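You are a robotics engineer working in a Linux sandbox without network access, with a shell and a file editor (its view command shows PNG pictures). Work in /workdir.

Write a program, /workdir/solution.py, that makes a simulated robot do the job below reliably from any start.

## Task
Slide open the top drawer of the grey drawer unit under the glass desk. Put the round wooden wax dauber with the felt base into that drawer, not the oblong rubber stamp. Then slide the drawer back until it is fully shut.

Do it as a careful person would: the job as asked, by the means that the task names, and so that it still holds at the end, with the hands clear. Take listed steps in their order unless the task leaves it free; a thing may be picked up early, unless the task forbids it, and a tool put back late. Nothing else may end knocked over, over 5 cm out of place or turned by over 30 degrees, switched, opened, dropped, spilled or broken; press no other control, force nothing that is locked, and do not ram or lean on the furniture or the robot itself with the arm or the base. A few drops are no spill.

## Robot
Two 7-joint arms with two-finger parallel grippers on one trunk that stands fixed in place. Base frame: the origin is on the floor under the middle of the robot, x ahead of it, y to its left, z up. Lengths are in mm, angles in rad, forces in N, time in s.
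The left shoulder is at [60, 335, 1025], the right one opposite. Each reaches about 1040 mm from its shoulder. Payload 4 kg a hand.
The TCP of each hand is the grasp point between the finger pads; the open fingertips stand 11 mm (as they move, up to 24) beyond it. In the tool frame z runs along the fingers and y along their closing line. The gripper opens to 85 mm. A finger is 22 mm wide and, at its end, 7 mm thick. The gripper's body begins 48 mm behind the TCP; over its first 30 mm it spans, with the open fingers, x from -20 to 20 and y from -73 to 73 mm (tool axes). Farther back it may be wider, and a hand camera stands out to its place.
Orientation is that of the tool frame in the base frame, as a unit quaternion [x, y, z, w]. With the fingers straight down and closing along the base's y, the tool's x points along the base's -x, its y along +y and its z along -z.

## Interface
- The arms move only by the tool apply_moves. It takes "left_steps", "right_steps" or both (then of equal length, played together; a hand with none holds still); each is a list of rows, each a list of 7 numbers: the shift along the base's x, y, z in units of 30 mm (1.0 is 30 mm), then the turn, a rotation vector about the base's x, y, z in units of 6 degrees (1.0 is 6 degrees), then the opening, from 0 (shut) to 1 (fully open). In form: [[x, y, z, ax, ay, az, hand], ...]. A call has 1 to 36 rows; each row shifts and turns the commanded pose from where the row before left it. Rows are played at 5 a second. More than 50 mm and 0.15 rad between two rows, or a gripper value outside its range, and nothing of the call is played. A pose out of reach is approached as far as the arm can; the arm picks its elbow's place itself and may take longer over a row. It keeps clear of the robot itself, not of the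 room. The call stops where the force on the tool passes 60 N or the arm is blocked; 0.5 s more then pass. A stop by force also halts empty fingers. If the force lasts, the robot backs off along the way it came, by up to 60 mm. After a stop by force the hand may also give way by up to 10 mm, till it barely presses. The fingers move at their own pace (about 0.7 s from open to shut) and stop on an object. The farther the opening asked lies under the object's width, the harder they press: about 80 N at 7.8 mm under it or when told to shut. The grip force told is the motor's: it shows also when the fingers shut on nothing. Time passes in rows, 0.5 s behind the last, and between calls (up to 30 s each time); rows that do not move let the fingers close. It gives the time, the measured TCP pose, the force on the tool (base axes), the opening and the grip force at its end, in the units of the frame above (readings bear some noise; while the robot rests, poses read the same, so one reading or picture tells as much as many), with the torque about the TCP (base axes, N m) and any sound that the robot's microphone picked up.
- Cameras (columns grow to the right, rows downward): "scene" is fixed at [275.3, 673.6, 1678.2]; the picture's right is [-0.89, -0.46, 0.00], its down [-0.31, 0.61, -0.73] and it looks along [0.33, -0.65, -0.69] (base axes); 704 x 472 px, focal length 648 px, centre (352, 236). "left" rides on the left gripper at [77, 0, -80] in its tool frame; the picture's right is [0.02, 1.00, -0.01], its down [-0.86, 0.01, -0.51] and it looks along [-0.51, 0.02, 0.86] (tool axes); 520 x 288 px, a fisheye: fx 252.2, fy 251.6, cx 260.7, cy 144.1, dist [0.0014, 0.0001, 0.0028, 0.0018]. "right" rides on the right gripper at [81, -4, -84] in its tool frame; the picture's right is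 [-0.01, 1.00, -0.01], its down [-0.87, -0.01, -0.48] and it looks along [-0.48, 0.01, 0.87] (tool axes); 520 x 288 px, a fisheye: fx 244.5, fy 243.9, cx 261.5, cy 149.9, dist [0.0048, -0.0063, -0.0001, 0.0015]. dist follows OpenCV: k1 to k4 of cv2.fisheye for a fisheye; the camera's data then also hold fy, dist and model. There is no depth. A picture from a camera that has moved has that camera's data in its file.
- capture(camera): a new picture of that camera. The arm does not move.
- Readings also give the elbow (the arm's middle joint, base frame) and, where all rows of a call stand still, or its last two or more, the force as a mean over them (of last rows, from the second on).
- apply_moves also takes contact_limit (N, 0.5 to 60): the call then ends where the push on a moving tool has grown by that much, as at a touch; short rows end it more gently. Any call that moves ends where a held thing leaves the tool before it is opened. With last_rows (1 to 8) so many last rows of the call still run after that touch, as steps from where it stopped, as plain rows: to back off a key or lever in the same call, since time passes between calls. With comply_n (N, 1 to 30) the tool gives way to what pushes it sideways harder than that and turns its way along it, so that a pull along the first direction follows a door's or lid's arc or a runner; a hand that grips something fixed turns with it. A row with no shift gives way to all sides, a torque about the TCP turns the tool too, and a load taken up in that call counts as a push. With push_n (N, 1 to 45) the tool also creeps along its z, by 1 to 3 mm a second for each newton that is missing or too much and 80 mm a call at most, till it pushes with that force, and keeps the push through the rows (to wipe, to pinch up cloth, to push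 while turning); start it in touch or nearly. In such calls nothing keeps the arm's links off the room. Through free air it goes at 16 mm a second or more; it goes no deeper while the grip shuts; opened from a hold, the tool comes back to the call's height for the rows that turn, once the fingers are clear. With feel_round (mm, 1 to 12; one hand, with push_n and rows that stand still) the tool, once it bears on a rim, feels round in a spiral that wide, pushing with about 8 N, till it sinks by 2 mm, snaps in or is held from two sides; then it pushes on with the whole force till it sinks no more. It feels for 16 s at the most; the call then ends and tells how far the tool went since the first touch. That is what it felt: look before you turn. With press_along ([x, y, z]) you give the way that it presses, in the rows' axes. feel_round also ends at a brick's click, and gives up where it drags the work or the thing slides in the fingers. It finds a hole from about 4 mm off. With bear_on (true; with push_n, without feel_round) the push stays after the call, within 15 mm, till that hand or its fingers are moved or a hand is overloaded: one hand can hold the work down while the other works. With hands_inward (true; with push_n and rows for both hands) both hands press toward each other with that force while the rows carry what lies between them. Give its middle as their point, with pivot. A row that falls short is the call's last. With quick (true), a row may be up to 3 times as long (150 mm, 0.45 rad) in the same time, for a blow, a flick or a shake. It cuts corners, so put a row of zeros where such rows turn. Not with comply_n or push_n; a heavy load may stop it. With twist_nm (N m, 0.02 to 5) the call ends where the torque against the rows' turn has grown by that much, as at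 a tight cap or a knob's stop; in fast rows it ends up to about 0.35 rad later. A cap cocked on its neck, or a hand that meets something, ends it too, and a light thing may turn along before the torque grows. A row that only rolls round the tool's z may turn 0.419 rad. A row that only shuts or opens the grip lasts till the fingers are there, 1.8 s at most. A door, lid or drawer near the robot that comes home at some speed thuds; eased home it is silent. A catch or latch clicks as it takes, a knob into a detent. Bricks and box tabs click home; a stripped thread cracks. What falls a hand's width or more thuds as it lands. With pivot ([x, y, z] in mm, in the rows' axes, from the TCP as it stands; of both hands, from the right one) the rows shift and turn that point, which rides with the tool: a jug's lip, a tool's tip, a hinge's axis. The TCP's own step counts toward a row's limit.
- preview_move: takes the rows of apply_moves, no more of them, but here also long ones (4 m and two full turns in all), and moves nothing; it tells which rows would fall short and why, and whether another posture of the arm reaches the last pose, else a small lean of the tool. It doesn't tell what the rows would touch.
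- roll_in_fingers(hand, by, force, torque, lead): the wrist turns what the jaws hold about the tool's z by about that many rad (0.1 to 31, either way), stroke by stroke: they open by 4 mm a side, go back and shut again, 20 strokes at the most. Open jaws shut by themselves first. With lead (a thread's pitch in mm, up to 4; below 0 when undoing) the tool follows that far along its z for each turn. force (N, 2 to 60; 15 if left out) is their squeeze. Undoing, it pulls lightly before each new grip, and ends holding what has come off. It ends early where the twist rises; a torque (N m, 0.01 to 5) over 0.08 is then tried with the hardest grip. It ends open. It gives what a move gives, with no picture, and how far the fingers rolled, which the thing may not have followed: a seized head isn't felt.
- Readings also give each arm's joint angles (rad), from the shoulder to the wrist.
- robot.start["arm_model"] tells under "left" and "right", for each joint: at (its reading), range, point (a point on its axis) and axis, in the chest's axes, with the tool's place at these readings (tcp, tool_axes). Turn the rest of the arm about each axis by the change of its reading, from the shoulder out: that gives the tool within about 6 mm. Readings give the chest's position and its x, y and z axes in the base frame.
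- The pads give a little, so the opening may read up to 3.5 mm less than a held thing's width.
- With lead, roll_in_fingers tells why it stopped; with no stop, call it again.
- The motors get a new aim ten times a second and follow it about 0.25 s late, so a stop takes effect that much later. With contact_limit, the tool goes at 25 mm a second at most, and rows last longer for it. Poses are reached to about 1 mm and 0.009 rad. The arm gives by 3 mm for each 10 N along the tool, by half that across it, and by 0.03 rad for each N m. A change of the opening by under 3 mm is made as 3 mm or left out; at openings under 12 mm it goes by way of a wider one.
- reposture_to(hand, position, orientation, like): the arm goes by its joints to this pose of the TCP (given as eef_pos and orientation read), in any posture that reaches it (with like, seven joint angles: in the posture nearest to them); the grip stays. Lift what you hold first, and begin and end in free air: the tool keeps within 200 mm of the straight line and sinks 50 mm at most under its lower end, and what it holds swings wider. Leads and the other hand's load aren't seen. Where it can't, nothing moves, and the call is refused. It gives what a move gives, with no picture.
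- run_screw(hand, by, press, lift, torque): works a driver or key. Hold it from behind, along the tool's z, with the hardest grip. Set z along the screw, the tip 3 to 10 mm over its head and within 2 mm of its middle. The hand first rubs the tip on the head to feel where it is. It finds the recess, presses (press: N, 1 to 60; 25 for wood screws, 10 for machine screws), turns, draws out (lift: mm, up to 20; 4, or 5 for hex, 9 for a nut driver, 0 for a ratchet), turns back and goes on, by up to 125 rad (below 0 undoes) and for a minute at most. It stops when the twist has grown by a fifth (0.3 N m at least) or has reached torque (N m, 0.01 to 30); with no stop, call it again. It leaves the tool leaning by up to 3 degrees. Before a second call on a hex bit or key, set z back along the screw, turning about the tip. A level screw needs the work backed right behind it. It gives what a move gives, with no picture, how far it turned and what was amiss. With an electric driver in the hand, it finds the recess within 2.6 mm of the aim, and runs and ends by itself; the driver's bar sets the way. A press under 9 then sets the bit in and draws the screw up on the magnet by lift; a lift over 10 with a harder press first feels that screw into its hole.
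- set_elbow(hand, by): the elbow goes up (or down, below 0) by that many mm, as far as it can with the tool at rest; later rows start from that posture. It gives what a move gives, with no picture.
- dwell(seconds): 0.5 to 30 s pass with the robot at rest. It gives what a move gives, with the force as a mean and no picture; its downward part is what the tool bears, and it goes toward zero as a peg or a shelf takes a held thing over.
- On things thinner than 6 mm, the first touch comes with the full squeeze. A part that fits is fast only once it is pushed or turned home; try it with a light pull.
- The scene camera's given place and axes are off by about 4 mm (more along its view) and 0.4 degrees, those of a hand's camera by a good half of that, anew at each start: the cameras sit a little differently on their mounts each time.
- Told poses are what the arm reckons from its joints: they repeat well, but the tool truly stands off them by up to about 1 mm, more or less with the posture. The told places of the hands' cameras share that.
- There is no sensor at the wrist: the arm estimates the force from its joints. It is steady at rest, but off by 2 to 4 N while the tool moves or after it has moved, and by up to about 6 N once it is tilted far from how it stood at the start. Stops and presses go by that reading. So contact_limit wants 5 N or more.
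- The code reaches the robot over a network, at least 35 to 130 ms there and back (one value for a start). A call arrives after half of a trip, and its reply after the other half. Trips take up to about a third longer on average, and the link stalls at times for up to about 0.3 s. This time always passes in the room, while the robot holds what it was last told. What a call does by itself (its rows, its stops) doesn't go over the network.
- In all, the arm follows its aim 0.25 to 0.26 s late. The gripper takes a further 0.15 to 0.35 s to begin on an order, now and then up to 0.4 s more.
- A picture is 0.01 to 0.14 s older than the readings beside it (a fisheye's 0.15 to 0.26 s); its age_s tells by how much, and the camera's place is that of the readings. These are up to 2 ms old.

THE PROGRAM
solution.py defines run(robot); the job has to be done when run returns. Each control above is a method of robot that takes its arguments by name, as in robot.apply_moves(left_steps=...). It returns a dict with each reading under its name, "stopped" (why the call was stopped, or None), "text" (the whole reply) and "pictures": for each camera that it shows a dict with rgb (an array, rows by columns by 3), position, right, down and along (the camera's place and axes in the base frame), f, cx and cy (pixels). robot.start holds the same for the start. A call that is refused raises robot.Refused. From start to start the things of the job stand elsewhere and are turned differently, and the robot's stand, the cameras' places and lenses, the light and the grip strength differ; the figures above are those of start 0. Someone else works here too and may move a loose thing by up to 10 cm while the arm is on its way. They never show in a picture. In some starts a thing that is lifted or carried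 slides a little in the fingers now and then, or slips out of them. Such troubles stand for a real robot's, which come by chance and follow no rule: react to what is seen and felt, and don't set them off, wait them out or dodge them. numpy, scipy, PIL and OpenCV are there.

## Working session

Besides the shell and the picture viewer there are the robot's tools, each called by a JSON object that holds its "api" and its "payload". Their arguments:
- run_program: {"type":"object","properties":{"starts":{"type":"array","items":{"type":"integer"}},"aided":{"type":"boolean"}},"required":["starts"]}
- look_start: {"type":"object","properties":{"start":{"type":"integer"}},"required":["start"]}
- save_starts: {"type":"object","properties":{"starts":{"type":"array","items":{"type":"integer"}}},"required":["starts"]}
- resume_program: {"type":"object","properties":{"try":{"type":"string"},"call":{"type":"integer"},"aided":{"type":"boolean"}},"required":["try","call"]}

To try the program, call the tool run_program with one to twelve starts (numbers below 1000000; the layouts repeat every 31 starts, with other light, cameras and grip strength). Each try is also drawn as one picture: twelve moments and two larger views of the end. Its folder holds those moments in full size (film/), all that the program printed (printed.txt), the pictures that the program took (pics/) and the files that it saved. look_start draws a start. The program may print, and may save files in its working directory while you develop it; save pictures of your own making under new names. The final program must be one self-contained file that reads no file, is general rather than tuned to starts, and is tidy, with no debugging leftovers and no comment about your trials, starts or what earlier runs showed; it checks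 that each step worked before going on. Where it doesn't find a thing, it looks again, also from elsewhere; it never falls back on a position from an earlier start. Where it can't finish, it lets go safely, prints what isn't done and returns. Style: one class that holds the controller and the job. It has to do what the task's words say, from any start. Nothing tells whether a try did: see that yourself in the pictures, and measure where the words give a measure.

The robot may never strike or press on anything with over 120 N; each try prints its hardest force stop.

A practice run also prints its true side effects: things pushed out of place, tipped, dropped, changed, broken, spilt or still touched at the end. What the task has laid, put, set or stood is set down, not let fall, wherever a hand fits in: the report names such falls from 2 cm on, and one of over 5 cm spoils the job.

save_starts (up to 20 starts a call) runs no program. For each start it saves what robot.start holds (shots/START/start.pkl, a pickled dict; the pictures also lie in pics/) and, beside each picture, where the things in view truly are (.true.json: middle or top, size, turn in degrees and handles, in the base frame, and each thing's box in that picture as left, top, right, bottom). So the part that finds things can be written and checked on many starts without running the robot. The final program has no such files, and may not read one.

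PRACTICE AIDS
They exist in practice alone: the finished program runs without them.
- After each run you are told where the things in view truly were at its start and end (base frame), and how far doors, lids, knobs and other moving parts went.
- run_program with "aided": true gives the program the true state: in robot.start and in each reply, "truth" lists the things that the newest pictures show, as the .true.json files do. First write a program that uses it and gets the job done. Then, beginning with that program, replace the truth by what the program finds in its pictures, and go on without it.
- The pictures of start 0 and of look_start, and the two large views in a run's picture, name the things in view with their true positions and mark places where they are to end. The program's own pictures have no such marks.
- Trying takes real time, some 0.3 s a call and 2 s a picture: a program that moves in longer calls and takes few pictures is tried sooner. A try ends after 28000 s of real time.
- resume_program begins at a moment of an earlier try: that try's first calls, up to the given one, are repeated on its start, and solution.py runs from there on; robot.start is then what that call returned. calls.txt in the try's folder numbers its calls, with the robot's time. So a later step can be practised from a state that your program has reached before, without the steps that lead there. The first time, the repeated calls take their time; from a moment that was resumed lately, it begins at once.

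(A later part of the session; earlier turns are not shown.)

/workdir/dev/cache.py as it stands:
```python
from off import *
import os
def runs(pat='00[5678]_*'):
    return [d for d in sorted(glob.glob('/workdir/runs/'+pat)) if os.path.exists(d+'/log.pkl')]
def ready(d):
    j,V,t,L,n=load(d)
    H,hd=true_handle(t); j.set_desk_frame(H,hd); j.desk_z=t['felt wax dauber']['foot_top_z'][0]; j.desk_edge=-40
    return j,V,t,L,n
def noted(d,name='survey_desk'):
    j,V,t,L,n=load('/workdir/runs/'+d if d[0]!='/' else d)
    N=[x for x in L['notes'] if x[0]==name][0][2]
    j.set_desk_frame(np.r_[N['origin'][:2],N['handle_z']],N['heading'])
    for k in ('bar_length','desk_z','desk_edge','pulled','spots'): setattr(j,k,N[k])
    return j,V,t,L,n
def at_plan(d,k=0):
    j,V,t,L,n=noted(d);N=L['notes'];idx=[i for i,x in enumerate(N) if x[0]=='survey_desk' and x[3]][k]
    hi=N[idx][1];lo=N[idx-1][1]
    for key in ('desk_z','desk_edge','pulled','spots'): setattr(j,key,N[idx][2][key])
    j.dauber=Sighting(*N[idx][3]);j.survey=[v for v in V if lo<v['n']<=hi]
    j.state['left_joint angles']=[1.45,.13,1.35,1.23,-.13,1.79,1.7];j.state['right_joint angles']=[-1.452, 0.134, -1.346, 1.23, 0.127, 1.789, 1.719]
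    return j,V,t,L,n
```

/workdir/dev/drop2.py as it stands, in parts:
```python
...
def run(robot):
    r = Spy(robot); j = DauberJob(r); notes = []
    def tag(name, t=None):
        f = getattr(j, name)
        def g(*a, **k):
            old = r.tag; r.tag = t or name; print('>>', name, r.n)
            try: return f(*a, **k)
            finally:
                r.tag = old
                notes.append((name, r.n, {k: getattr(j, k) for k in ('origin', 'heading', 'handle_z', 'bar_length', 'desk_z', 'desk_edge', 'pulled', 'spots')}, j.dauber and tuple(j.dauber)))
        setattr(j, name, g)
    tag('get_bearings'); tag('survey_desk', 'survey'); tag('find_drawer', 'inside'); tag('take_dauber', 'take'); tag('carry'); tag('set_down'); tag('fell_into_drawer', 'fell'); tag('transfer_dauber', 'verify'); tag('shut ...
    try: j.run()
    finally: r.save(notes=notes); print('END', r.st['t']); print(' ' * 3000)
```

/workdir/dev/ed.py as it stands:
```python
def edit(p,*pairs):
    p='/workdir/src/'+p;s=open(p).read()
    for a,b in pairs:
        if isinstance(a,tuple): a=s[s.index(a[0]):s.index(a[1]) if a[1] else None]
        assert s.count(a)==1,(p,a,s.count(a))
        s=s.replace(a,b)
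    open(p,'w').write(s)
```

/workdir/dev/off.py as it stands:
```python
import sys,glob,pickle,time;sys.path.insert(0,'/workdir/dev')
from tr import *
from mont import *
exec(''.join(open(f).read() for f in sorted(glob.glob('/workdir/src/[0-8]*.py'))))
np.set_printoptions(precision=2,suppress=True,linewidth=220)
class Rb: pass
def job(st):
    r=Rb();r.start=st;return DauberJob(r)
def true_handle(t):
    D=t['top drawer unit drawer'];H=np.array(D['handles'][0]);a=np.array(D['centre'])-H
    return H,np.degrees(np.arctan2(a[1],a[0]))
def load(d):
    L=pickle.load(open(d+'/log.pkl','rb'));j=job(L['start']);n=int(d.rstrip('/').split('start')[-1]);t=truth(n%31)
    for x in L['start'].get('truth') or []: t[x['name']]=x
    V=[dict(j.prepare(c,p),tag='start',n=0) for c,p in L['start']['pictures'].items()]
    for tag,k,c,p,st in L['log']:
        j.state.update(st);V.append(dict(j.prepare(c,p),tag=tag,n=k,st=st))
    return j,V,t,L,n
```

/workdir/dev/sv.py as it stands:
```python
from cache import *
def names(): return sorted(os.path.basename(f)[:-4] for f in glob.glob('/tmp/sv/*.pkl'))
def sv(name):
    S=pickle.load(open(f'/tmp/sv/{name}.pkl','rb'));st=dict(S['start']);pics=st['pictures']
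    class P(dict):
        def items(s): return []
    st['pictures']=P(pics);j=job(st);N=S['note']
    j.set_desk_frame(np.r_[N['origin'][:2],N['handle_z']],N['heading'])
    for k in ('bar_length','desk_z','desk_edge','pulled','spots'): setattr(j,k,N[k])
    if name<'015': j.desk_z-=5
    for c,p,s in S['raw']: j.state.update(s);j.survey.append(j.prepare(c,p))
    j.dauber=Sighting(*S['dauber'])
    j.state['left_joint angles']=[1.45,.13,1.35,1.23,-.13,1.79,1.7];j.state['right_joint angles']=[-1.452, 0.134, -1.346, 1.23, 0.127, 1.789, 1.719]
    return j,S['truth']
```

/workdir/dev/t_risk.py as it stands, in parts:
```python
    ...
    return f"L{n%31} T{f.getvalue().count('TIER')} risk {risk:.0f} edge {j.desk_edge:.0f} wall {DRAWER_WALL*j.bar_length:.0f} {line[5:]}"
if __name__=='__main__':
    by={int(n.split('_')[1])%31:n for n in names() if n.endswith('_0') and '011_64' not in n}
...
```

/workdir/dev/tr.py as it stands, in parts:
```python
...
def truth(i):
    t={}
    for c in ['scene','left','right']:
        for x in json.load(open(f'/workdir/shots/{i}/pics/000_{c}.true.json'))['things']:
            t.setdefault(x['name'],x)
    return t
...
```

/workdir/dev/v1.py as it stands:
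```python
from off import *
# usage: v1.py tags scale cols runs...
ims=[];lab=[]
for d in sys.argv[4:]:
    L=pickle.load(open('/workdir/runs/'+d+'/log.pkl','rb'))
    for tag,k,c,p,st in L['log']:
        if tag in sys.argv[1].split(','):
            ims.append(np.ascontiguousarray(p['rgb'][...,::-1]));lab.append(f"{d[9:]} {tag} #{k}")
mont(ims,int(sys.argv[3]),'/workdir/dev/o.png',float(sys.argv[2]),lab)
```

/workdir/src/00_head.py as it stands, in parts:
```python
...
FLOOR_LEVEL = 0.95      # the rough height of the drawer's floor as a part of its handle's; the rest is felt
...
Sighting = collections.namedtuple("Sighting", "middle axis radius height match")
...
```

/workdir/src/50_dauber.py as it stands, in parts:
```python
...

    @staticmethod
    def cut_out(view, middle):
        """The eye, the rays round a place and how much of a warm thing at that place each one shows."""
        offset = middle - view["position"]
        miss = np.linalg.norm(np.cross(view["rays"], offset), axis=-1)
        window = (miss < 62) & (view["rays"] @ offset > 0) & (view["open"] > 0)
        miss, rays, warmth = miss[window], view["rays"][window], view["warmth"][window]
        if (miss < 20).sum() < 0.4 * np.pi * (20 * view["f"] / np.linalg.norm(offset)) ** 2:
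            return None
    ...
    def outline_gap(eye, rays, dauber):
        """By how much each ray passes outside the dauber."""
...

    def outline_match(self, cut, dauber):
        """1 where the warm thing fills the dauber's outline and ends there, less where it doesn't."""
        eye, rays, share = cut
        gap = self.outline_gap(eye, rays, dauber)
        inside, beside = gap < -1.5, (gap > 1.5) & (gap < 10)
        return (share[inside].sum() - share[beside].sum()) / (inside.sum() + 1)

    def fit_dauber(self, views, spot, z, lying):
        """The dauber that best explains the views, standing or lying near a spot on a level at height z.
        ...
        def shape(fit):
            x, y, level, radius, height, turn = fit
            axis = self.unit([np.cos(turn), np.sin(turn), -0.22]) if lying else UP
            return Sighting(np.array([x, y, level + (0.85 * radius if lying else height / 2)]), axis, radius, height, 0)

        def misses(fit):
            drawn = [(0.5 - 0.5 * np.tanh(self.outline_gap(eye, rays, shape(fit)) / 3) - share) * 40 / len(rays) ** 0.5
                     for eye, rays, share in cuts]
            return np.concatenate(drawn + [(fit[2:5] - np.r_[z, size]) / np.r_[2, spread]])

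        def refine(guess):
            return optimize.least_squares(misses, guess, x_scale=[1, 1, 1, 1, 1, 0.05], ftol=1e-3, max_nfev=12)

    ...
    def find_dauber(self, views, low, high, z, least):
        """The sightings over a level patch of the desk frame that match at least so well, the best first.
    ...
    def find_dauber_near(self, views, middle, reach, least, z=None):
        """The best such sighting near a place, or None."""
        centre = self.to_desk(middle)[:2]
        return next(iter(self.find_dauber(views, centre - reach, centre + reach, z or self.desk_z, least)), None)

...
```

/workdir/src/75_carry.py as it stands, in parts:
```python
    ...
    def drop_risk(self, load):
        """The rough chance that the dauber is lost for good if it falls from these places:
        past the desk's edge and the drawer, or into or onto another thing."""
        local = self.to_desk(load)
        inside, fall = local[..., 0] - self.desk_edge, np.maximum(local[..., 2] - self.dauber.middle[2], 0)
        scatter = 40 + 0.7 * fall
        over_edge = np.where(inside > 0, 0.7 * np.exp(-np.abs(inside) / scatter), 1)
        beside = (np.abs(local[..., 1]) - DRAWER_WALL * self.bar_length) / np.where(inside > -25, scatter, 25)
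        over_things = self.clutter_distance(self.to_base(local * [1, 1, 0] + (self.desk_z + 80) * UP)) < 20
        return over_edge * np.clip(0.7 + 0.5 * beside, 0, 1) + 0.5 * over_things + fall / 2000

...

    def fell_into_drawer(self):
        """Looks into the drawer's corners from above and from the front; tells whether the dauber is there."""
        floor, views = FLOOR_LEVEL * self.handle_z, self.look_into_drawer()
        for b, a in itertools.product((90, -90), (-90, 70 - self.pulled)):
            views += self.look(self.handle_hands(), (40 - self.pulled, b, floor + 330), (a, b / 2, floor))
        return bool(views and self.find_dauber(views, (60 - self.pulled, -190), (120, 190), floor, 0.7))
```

{"api": "run_program", "payload": {"starts": [0,1,2,3,7,9,12,13,19,29], "aided": true}}

```text
start 0: the program ran to its end; ended at 477 s after 180 calls; force stops 0; side effects: none; picture: runs/018_start0/film.png
truly, at the start (base frame, mm): top drawer unit drawer middle [1066.0, -190.0, 563.0], slid to 0.0 (shut 0.0, open 463.0); felt wax dauber middle [950.0, 179.0, 881.0], turned 41.0 degrees
truly, at the end (base frame, mm): top drawer unit drawer middle [1066.0, -190.0, 563.0], slid to 0.0 (shut 0.0, open 463.0); felt wax dauber middle [937.0, -46.0, 569.0], turned 144.0 degrees
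truly, parts that move: top drawer unit drawer slides from 0 (shut) to 463 (open) mm: 0 at the start, 0 to 329.8 on the way, 0 at the end; middle drawer unit drawer slides from 0 (shut) to 463 (open) mm: 0 at the start, 0 to 0 on the way, 0 at the end

start 1: the program ran to its end; ended at 431 s after 152 calls; force stops 0; side effects: none; picture: runs/018_start1/film.png
truly, at the start (base frame, mm): top drawer unit drawer middle [982.0, -274.0, 482.0], slid to 0.0 (shut 0.0, open 438.0); felt wax dauber middle [987.0, 105.0, 759.0], turned -97.0 degrees
truly, at the end (base frame, mm): top drawer unit drawer middle [982.0, -274.0, 482.0], slid to 0.1 (shut 0.0, open 438.0); felt wax dauber middle [1101.0, 101.0, 754.0], turned -104.0 degrees
truly, parts that move: top drawer unit drawer slides from 0 (shut) to 438 (open) mm: 0 at the start, 0 to 292.7 on the way, 0.1 at the end; middle drawer unit drawer slides from 0 (shut) to 438 (open) mm: 0 at the start, 0 to 0 on the way, 0 at the end; bottom drawer unit drawer slides from 0 (shut) to 438 (open) mm: 0 at the start, 0 to 0 on the way, 0 at the end; kit case lid turns from 0 (shut) to 200 (open) degrees: 189.6 at the start, 189.6 to 189.6 on the way, 189.6 at the end

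start 2: the program ran to its end; ended at 434 s after 168 calls; force stops 0; side effects: none; picture: runs/018_start2/film.png
truly, at the start (base frame, mm): top drawer unit drawer middle [1040.0, -195.0, 514.0], slid to 0.0 (shut 0.0, open 417.0); felt wax dauber middle [933.0, -93.0, 812.0], turned 168.0 degrees
truly, at the end (base frame, mm): top drawer unit drawer middle [1040.0, -195.0, 514.0], slid to 0.1 (shut 0.0, open 417.0); felt wax dauber middle [1031.0, -159.0, 521.0], turned 140.0 degrees
truly, parts that move: top drawer unit drawer slides from 0 (shut) to 417 (open) mm: 0 at the start, 0 to 314.3 on the way, 0.1 at the end; middle drawer unit drawer slides from 0 (shut) to 417 (open) mm: 0 at the start, 0 to 0 on the way, 0 at the end; bottom drawer unit drawer slides from 0 (shut) to 417 (open) mm: 0 at the start, 0 to 0 on the way, 0 at the end; spray bottle trigger turns from 0 (shut) to 20 (open) degrees: -0 at the start, -0 to -0 on the way, -0 at the end

start 3: the program ran to its end; ended at 552 s after 209 calls; force stops 0; side effects: none; picture: runs/018_start3/film.png
truly, at the start (base frame, mm): top drawer unit drawer middle [1014.0, -263.0, 458.0], slid to 0.0 (shut 0.0, open 456.0); felt wax dauber middle [915.0, 54.0, 730.0], turned -103.0 degrees; bore oil refill bottle cap middle [832.0, -145.0, 829.0], turned -85.0 degrees
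truly, at the end (base frame, mm): top drawer unit drawer middle [1014.0, -263.0, 458.0], slid to 0.0 (shut 0.0, open 456.0); felt wax dauber middle [971.0, -273.0, 465.0], turned -36.0 degrees
truly, parts that move: top drawer unit drawer slides from 0 (shut) to 456 (open) mm: 0 at the start, 0 to 297.8 on the way, 0 at the end; middle drawer unit drawer slides from 0 (shut) to 456 (open) mm: 0 at the start, 0 to 0 on the way, 0 at the end; bottom drawer unit drawer slides from 0 (shut) to 456 (open) mm: 0 at the start, 0 to 0 on the way, 0 at the end

start 7: the program ran to its end; ended at 444 s after 157 calls; force stops 0; side effects: none; picture: runs/018_start7/film.png
truly, at the start (base frame, mm): top drawer unit drawer middle [997.0, -124.0, 496.0], slid to 0.0 (shut 0.0, open 444.0); felt wax dauber middle [954.0, 292.0, 790.0], turned 1.0 degrees
truly, at the end (base frame, mm): top drawer unit drawer middle [997.0, -124.0, 496.0], slid to 0.0 (shut 0.0, open 444.0); felt wax dauber middle [1116.0, 324.0, 783.0], turned -44.0 degrees
truly, parts that move: top drawer unit drawer slides from 0 (shut) to 444 (open) mm: 0 at the start, 0 to 304.9 on the way, 0 at the end; middle drawer unit drawer slides from 0 (shut) to 444 (open) mm: 0 at the start, 0 to 0 on the way, 0 at the end; bottom drawer unit drawer slides from 0 (shut) to 444 (open) mm: 0 at the start, 0 to 0 on the way, 0 at the end; kit case lid turns from 0 (shut) to 200 (open) degrees: 189.6 at the start, 189.6 to 189.6 on the way, 189.6 at the end

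start 9: the program ran to its end; ended at 1115 s after 364 calls; force stops 0; side effects: none; picture: runs/018_start9/film.png
truly, at the start (base frame, mm): top drawer unit drawer middle [1031.0, -30.0, 515.0], slid to -0.0 (shut 0.0, open 512.0); felt wax dauber middle [971.0, 285.0, 854.0], turned -93.0 degrees
truly, at the end (base frame, mm): top drawer unit drawer middle [1031.0, -30.0, 515.0], slid to 0.0 (shut 0.0, open 512.0); felt wax dauber middle [1041.0, 414.0, 849.0], turned 60.0 degrees
truly, parts that move: top drawer unit drawer slides from 0 (shut) to 512 (open) mm: -0 at the start, -0 to 284.2 on the way, 0 at the end; middle drawer unit drawer slides from 0 (shut) to 512 (open) mm: 0 at the start, 0 to 0 on the way, 0 at the end

start 12: the program ran to its end; ended at 478 s after 181 calls; force stops 0; side effects: none; picture: runs/018_start12/film.png
truly, at the start (base frame, mm): top drawer unit drawer middle [1027.0, -280.0, 499.0], slid to 0.0 (shut 0.0, open 511.0); felt wax dauber middle [865.0, -231.0, 824.0], turned 71.0 degrees; lab beaker middle [823.0, -69.0, 847.0], turned 19.0 degrees
truly, at the end (base frame, mm): top drawer unit drawer middle [1027.0, -280.0, 499.0], slid to 0.0 (shut 0.0, open 511.0); felt wax dauber middle [939.0, -275.0, 514.0], turned 107.0 degrees
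truly, parts that move: top drawer unit drawer slides from 0 (shut) to 511 (open) mm: 0 at the start, 0 to 288.2 on the way, 0 at the end; middle drawer unit drawer slides from 0 (shut) to 511 (open) mm: 0 at the start, 0 to 0 on the way, 0 at the end

start 13: the program ran to its end; ended at 302 s after 111 calls; force stops 0; side effects: none; picture: runs/018_start13/film.png
truly, at the start (base frame, mm): top drawer unit drawer middle [1065.0, -163.0, 542.0], slid to 0.0 (shut 0.0, open 506.0); felt wax dauber middle [992.0, 11.0, 860.0], turned 104.0 degrees
truly, at the end (base frame, mm): top drawer unit drawer middle [1065.0, -163.0, 542.0], slid to 0.0 (shut 0.0, open 506.0); felt wax dauber middle [1019.0, -93.0, 854.0], turned -31.0 degrees
truly, parts that move: top drawer unit drawer slides from 0 (shut) to 506 (open) mm: 0 at the start, 0 to 285.1 on the way, 0 at the end; middle drawer unit drawer slides from 0 (shut) to 506 (open) mm: 0 at the start, 0 to 0 on the way, 0 at the end

start 19: the program ran to its end; ended at 354 s after 133 calls; force stops 0; side effects: none; picture: runs/018_start19/film.png
truly, at the start (base frame, mm): top drawer unit drawer middle [1023.0, -237.0, 494.0], slid to 0.0 (shut 0.0, open 514.0); felt wax dauber middle [894.0, 30.0, 813.0], turned 19.0 degrees
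truly, at the end (base frame, mm): top drawer unit drawer middle [1023.0, -237.0, 494.0], slid to 0.0 (shut 0.0, open 514.0); felt wax dauber middle [961.0, -169.0, 502.0], turned 122.0 degrees
truly, parts that move: top drawer unit drawer slides from 0 (shut) to 514 (open) mm: 0 at the start, 0 to 284.3 on the way, 0 at the end; middle drawer unit drawer slides from 0 (shut) to 514 (open) mm: 0 at the start, 0 to 0 on the way, 0 at the end

start 29: the program ran to its end; ended at 286 s after 104 calls; force stops 0; side effects: none; picture: runs/018_start29/film.png
truly, at the start (base frame, mm): top drawer unit drawer middle [1025.0, -113.0, 498.0], slid to 0.0 (shut 0.0, open 449.0); felt wax dauber middle [937.0, 64.0, 779.0], turned 27.0 degrees
truly, at the end (base frame, mm): top drawer unit drawer middle [1025.0, -113.0, 498.0], slid to 0.0 (shut 0.0, open 449.0); felt wax dauber middle [1102.0, -87.0, 772.0], turned -100.0 degrees
truly, parts that move: top drawer unit drawer slides from 0 (shut) to 449 (open) mm: 0 at the start, 0 to 291.1 on the way, 0 at the end; middle drawer unit drawer slides from 0 (shut) to 449 (open) mm: 0 at the start, 0 to 0 on the way, 0 at the end
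```

```bash
cd /workdir/dev && grep -E 'CLOSE|OUTCOME' ../runs/018_start9/printed.txt | tr '\n' ';'; echo; grep -l fell_into ../runs/*/printed.txt | cut -d/ -f3 | tr '\n' ' '; python3 v1.py take 0.7 5 018_start9; cp o.png o2.png; python3 v1.py fell 0.72 5 018_start0 018_start29 018_start1
```

```text
CLOSE 1.0 [ 1.48 -0.53 -0.9 ];CLOSE 0.52 [  7.25   0.74 -11.02];OUTCOME missed;CLOSE 1.0 [ 1.72  0.1  -1.78];CLOSE 1.0 [0.38 0.56 0.95];CLOSE 1.0 [ 0.02 -0.76  1.06];OUTCOME lost;CLOSE 0.82 [6.87 1.94 1.55];CLOSE 0.6 [-0.48  2.69  6.97];OUTCOME missed;CLOSE 0.68 [12.58 -2.76  2.12];OUTCOME missed;CLOSE 0.77 [ 3.59 -2.07  1.62];CLOSE 0.76 [1.18 1.37 1.53];CLOSE 0.62 [ 1.04  6.74 13.86];OUTCOME missed;CLOSE 0.83 [10.43  0.69  2.16];CLOSE 0.68 [-1.76  3.55  6.2 ];OUTCOME missed;CLOSE 0.82 [7.69 0.38 0.83];CLOSE 0.85 [-0.4   3.59  5.4 ];CLOSE 0.71 [0.28 0.09 4.11];OUTCOME lost;CLOSE 0.73 [-0.19  2.59  4.28];CLOSE 0.76 [-0.36 -0.09 -0.32];CLOSE 0.58 [-0.15 11.42  3.39];OUTCOME missed;
011_start64 011_start80 013_start65 013_start90 014_start76 015_start147 015_start148 017_start176 017_start181 018_start0 018_start1 018_start29 018_start7 018_start9 
```

View /workdir/dev/o.png

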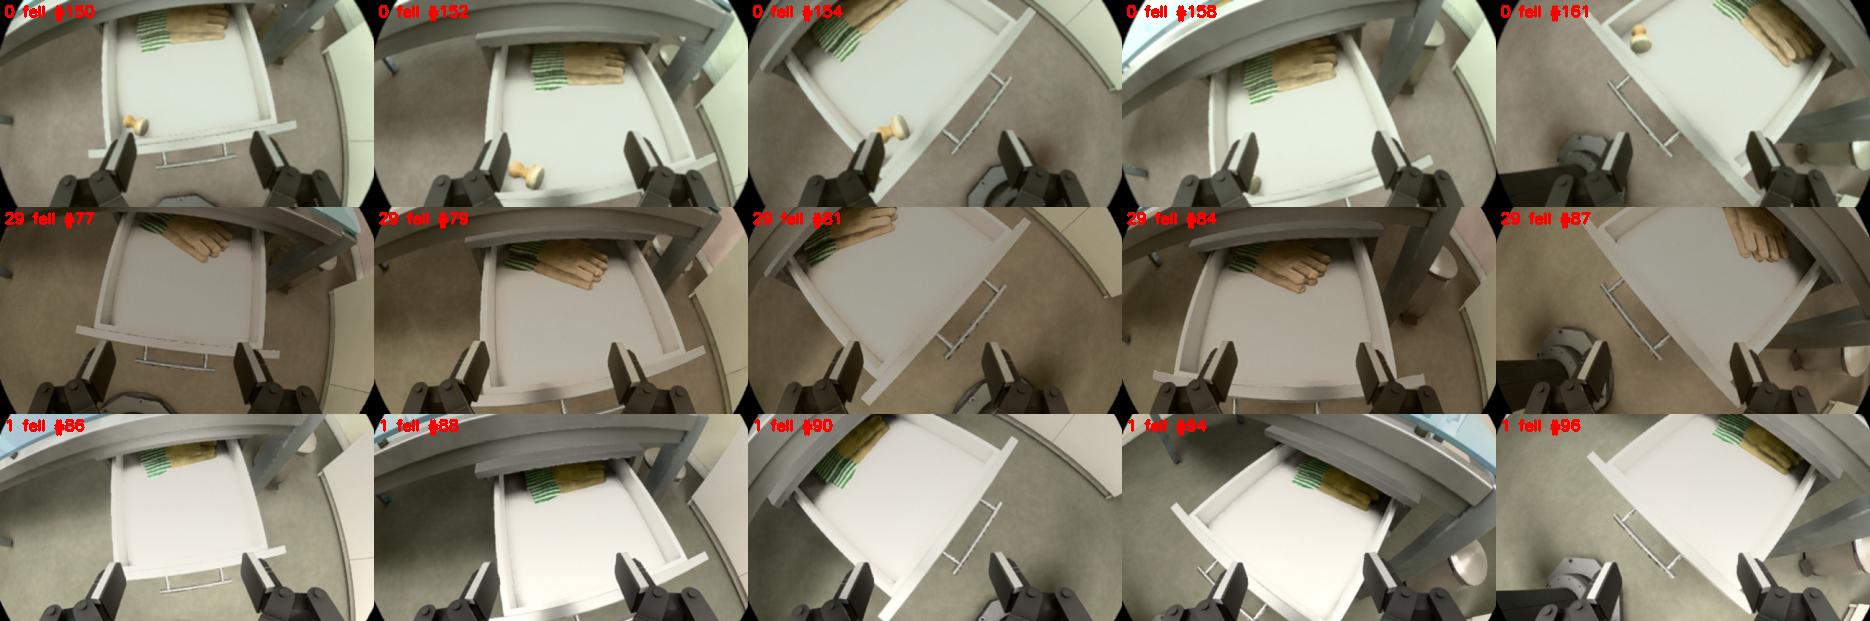

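View /workdir/dev/o2.png

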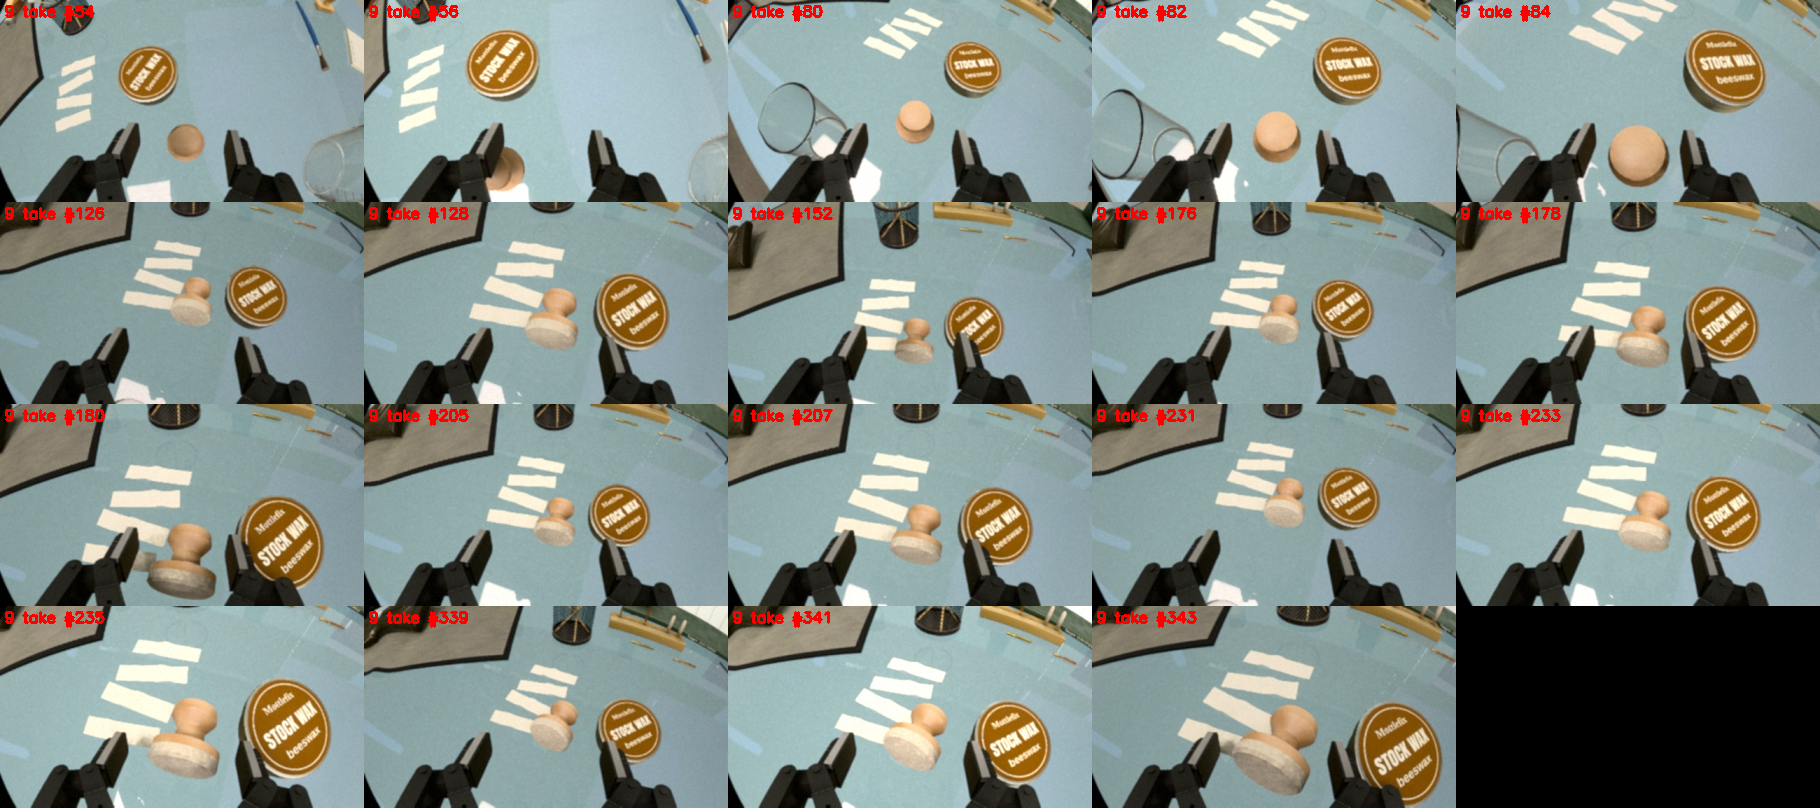

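```bash
cd /workdir/dev && python3 - <<'E'
from ed import edit
edit('50_dauber.py',
('''    def outline_match(self, cut, dauber):''','''    @staticmethod
    def on_felt(eye, rays, dauber):
        """How fully each ray meets the pale felt under the dauber, which shows only if it lies (0 to 1)."""
        foot = dauber.middle - 0.45 * dauber.height * dauber.axis - eye
        hits = rays * (foot @ dauber.axis / np.maximum(rays @ dauber.axis, 1e-3))[:, None]
        return 0.5 - 0.5 * np.tanh((np.linalg.norm(hits - foot, axis=1) - dauber.radius) / 3)

    def outline_match(self, cut, dauber):'''),
("inside, beside = gap < -1.5, (gap > 1.5) & (gap < 10)","inside, beside = (gap < -1.5) & (self.on_felt(eye, rays, dauber) < 0.1), (gap > 1.5) & (gap < 10)"),
(('''        def misses(fit):''','''        def refine'''),'''        def miss(eye, rays, share, dauber):
            filled = 0.5 - 0.5 * np.tanh(self.outline_gap(eye, rays, dauber) / 3)
            return (filled * (1 - 0.6 * self.on_felt(eye, rays, dauber)) - share) * 40 / len(rays) ** 0.5

        def misses(fit):
            expected = (fit[2:5] - np.r_[z, size]) / np.r_[2, spread]
            return np.concatenate([expected, *(miss(*cut, shape(fit)) for cut in cuts)])

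'''))
edit('75_carry.py',("+ 0.5 * over_things + fall / 2000","+ 0.5 * over_things + (inside > -25) * fall / 800"))
E
cat > t_fell.py <<'E'
from cache import *
import io,contextlib
from multiprocessing import Pool
def one(d):
    j,V,t,L,n=noted(d,'fell_into_drawer');N=L['notes'];i=[k for k,x in enumerate(N) if x[0]=='fell_into_drawer'][0]
    j.dauber=Sighting(*N[i][3]);U=[v for v in V if N[i-1][1]<v['n']<=N[i][1]];f=io.StringIO()
    with contextlib.redirect_stdout(f): j.find_dauber(U,(60-j.pulled,-190),(120,190),FLOOR_LEVEL*j.handle_z,0.6)
    return d+' '+f.getvalue().strip().replace('.0','')
if __name__=='__main__':
    with Pool(2) as p:
        for s in p.imap(one,'011_start80 013_start65 013_start90 014_start76 015_start147 015_start148 017_start176 017_start181 018_start0 018_start1 018_start29 018_start7 018_start9'.split()): print(s,flush=True)
E
time python3 t_fell.py; python3 mksv.py '017_*' '018_*'
```

```text
011_start80 SEEN 3 [([-181, 103, 503], '', 0.73), ([-183, 101, 502], 'LYING', 0.9)]
013_start65 SEEN 3 []
013_start90 SEEN 3 [([-205, 69, 469], '', 0.65), ([-205, 69, 464], 'LYING', 0.89)]
014_start76 SEEN 3 [([5, -109, 519], '', 0.7), ([6, -108, 511], 'LYING', 0.96)]
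015_start147 SEEN 3 [([-127, 17, 508], '', 0.97)]
015_start148 SEEN 3 [([3, 34, 458], '', 0.63), ([59, -212, 472], '', 0.68), ([1, 32, 453], 'LYING', 0.8), ([48, -205, 467], 'LYING', 0.7)]
017_start176 SEEN 3 [([-18, 22, 565], '', 0.61)]
017_start181 SEEN 3 []
018_start0 SEEN 5 [([-222, 136, 578], '', 0.63), ([-223, 130, 572], 'LYING', 0.91), ([83, -21, 577], 'LYING', 0.72)]
018_start1 SEEN 5 [([88, -67, 492], '', 0.61)]
018_start29 SEEN 5 [([84, -1, 509], '', 0.61), ([65, -115, 517], '', 0.65)]
018_start7 SEEN 5 [([47, -125, 515], 'LYING', 0.63)]
018_start9 SEEN 5 []
real	1m39.023s
user	3m13.396s
sys	0m1.966s
```

```bash
cd /workdir/dev && sed -i 's/(120, 190), floor, 0.7))/(120, 190), floor, 0.78))/' ../src/75_carry.py && cat > t_ly3.py <<'E'
from sv import *
import io,contextlib
from multiprocessing import Pool
def one(n):
    j,t=sv(n);f=io.StringIO()
    if j.dauber.axis[2]>.9: return ''
    with contextlib.redirect_stdout(f): s=j.find_dauber_near(j.survey,j.dauber.middle,60,.7)
    return n+f' {s.middle.round()} {s.axis} '+f.getvalue().strip().replace('.0,',',')
if __name__=='__main__':
    with Pool(2) as p:
        for s in p.imap(one,[n for n in names() if n[:3] in ('014','018') and n[-1]!='0']):
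            if s: print(s,flush=True)
    j,V,t,L,n=noted('018_start9');k,_=sv('018_9_2');j.desk_z=k.desk_z;j.dauber=k.dauber._replace(middle=np.array([1028,404,848.]))
    for v in V:
        if v['tag']=='take' and v['n']>100:
            s=j.fit_dauber([v],j.dauber.middle,j.desk_z,True);print(v['n'],s.middle.round(),s.axis,round(s.match,2))
E
python3 t_ly3.py
```

```text
014_73_1 [779. 474. 694.] [ 0.97  0.06 -0.21] SEEN 6 [([77, 54, 701.0], '', 0.81), ([83, 52, 694.0], 'LYING', 0.95)]
014_73_2 [779. 474. 694.] [ 0.97  0.06 -0.21] SEEN 6 [([78, 53, 699.0], '', 0.8), ([170, 111, 711.0], '', 0.72), ([82, 52, 694.0], 'LYING', 0.96)]
018_0_1 [1042.  115.  879.] [0. 0. 1.] SEEN 6 [([191, 303, 879.0], '', 0.76), ([188, 305, 871.0], 'LYING', 0.77)]
018_0_2 [1005.  131.  872.] [ 0.87 -0.44 -0.21] SEEN 6 [([147, 319, 878.0], '', 0.77), ([153, 316, 872.0], 'LYING', 0.94)]
018_12_1 [ 891. -120.  818.] [ 0.22  0.95 -0.21] SEEN 6 [([124, 141, 818.0], 'LYING', 0.93)]
018_13_1 [1019.  -95.  852.] [-0.05 -0.98 -0.21] SEEN 6 [([223, 68, 852.0], 'LYING', 0.91)]
018_19_1 [829. 156. 805.] [-0.12  0.97 -0.21] SEEN 6 [([51, 375, 805.0], 'LYING', 0.95)]
018_2_1 [947.  54. 802.] [-0.1  -0.97 -0.21] SEEN 6 [([118, 241, 802.0], 'LYING', 0.96)]
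018_2_2 [920. -34. 802.] [ 0.27  0.94 -0.21] SEEN 6 [([95, 152, 802.0], 'LYING', 0.95)]
018_3_3 [1005.   69.  723.] [ 0.52  0.83 -0.21] SEEN 6 [([204, 329, 723.0], 'LYING', 0.93)]
018_9_2 [1024.  408.  861.] [0. 0. 1.] SEEN 9 [([297, 437, 861.0], '', 0.81), ([289, 435, 857.0], 'LYING', 0.77)]
018_9_5 [1022.  408.  862.] [0. 0. 1.] SEEN 6 [([295, 437, 862.0], '', 0.82), ([287, 435, 858.0], 'LYING', 0.77)]
018_9_6 [1022.  408.  862.] [0. 0. 1.] SEEN 6 [([295, 437, 862.0], '', 0.82), ([287, 435, 859.0], 'LYING', 0.77)]
018_9_7 [1026.  420.  860.] [0. 0. 1.] SEEN 9 [([300, 449, 860.0], '', 0.81), ([294, 447, 854.0], 'LYING', 0.75)]
018_9_9 [1045.  417.  843.] [ 0.98 -0.05 -0.21] SEEN 8 [([311, 445, 850.0], '', 0.79), ([318, 444, 843.0], 'LYING', 0.94)]
126 [1023.  406.  865.] [-0.59 -0.78 -0.21] 0.53
128 [1032.  409.  864.] [ 0.98  0.04 -0.21] 0.69
152 [1035.  409.  864.] [ 0.97  0.06 -0.21] 0.73
176 [1023.  406.  865.] [-0.6  -0.77 -0.21] 0.56
178 [1033.  409.  863.] [ 0.98  0.03 -0.21] 0.76
180 [1037.  408.  863.] [ 0.97  0.07 -0.21] 0.82
205 [1033.  408.  864.] [ 0.98  0.02 -0.21] 0.69
207 [1035.  408.  864.] [ 0.98  0.01 -0.21] 0.7
231 [1025.  407.  863.] [-0.93 -0.31 -0.21] 0.65
233 [1032.  408.  864.] [ 0.98  0.03 -0.21] 0.73
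235 [1036.  409.  862.] [ 0.98  0.02 -0.21] 0.83
339 [1026.  414.  863.] [-0.9  -0.39 -0.21] 0.6
341 [1034.  414.  861.] [ 0.98  0.01 -0.21] 0.95
343 [1031.  418.  865.] [ 0.98  0.03 -0.21] 0.76
```

```bash
cd /workdir/dev && cat > t_z2.py <<'E'
from sv import *
for d in runs('01[578]_*'):
    L=pickle.load(open(d+'/log.pkl','rb'));n=int(d.split('start')[-1]);t=truth(n%31)
    z=t['felt wax dauber']['foot_top_z'][0]
    print(os.path.basename(d)[1:].replace('start',''),[round(x[2]['desk_z']-z) for x in L['notes'] if x[0] in('get_bearings','survey_desk')],[round(x[2]['desk_edge']) for x in L['notes'] if x[0] in('get_bearings','survey_desk')],end='; ')
E
python3 t_z2.py | sed 's/, /,/g'
```

```text
15_125 [5,0] [-18,-10]; 15_127 [5,-2] [-20,-18]; 15_128 [-1,4] [-66,-56]; 15_133 [0,3,1] [-24,-14,-14]; 15_134 [-2,-5] [-54,-58]; 15_136 [6,7] [-32,-18]; 15_143 [-2,4] [-34,-22]; 15_144 [22,3,1] [-48,-26,-20]; 15_146 [4,2] [-38,-30]; 15_147 [-10,-1,-1] [-54,-54,-54]; 15_148 [-3,-3,-3] [-8,-6,-6]; 15_150 [9,0] [-38,-40]; 17_1014 [-1,2] [-6,-4]; 17_133 [-1,2,1] [-22,-10,-10]; 17_144 [21,2] [-46,-26]; 17_147 [-10,-1] [-54,-54]; 17_159 [-5,1,0,0,-7,-7] [-60,-54,-52,-52,-54,-54]; 17_163 [2,-3] [-60,-54]; 17_164 [-4,0] [-20,-20]; 17_176 [15,-2,-2,1,1] [-74,-60,-60,-62,-62]; 17_179 [3,4] [-22,-12]; 17_181 [-2,5,5,5,5] [-34,-30,-30,-30,-30]; 17_185 [-5,-2,-3] [-4,-8,-6]; 18_0 [-3,1,2,0,0] [-64,-54,-52,-52,-52]; 18_1 [-7,0,0,0,0] [-12,-14,-14,-14,-14]; 18_12 [-5,4,-3,-2] [-18,-16,-18,-16]; 18_13 [-6,1,0] [-14,-12,-12]; 18_19 [-14,0,-1] [-14,-18,-18]; 18_2 [-10,-2,-2,-2] [-44,-46,-46,-46]; 18_29 [-7,0,0] [-22,-26,-26]; 18_3 [8,-1,-1,0,1] [-30,-18,-16,-18,-18]; 18_7 [8,4,4,4,4] [-40,-30,-30,-30,-30]; 18_9 [-13,-2,-1,13,14,3,14,14,14,14,-2] [-16,-16,-16,-18,-18,-16,-18,-18,-18,-18,-16]; 
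```

```bash
cd /workdir && ls && ls src dev && wc -l src/* && cat dev/mk.sh dev/final.sh dev/brief.sh
```

```text
dev
pics
runs
shots
solution.py
src
start0
dev:
base.py
brief.sh
cache.py
drop.py
drop2.py
e1.py
e2.py
e3.py
ed.py
final.sh
full.py
geo.py
hand.py
kin.py
m0.png
m12.png
m18.png
m30.png
m6.png
mh.png
mk.sh
mkcache.py
mksv.py
mont.py
o.png
o2.png
o64.png
o65.png
o67.png
off.py
show.sh
sv.py
t.py
t_133.py
t_147.py
t_77.py
t_aim.py
t_busy.py
t_clut.py
t_cut.py
t_daub.py
t_desk.py
t_fell.py
t_h2.py
t_h3.py
t_h4.py
t_h5.py
t_h6.py
t_handle.py
t_jug.py
t_ly.py
t_ly2.py
t_ly3.py
t_mem.py
t_move.py
t_plan.py
t_prof.py
t_pull.py
t_ring.py
t_risk.py
t_stamp.py
t_sv.py
t_t2.py
t_tight.py
t_ves.py
t_ves2.py
t_z.py
t_z2.py
tr.py
v1.py
v2.py
v3.py
v4.py
v5.py
wrap.py

src:
00_head.py
10_geom.py
20_move.py
30_cam.py
40_handle.py
45_desk.py
47_clutter.py
50_dauber.py
70_drawer.py
75_carry.py
80_job.py
   67 src/00_head.py
  193 src/10_geom.py
  132 src/20_move.py
   78 src/30_cam.py
  159 src/40_handle.py
   36 src/45_desk.py
  108 src/47_clutter.py
  143 src/50_dauber.py
  129 src/70_drawer.py
  197 src/75_carry.py
  110 src/80_job.py
 1352 total
#!/bin/bash
cd /workdir; cat src/[0-8]*.py dev/wrap.py dev/$1.py > solution.py; python3 -c "import ast;ast.parse(open('solution.py').read())"
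#!/bin/bash
cd /workdir; (cat src/[0-8]*.py | grep -v '# DEV$'; printf '\n\ndef run(robot):\n    DauberJob(robot).run()\n') | cat -s > /tmp/final.py
python3 - <<'PY'
import ast
s=open('/tmp/final.py').read().replace('\n\nclass ','\n\n\nclass ').replace('\n\ndef run(robot)','\n\n\ndef run(robot)')
ast.parse(s); open('/workdir/solution.py','w').write(s)
print(len(s.splitlines()),'lines; longest',max(map(len,s.splitlines())))
PY
#!/bin/bash
for d in /workdir/runs/$1_*; do echo "== ${d##*start}: $(grep -E 'OUTCOME|NOROUTE|NOROOM|REFUSED|Not done|left the tool|passed its limit|blocked|Traceback|Error|TIER 0|>> fell|^SEEN [2-9].*LYING' $d/printed.txt | sed -E 's/.*(\[[-0-9., ]+\]) F.*left the tool.*/SLIP\1/; s/OUTCOME //' | cut -c1-${W:-130} | tr '\n' ';')"; done
```

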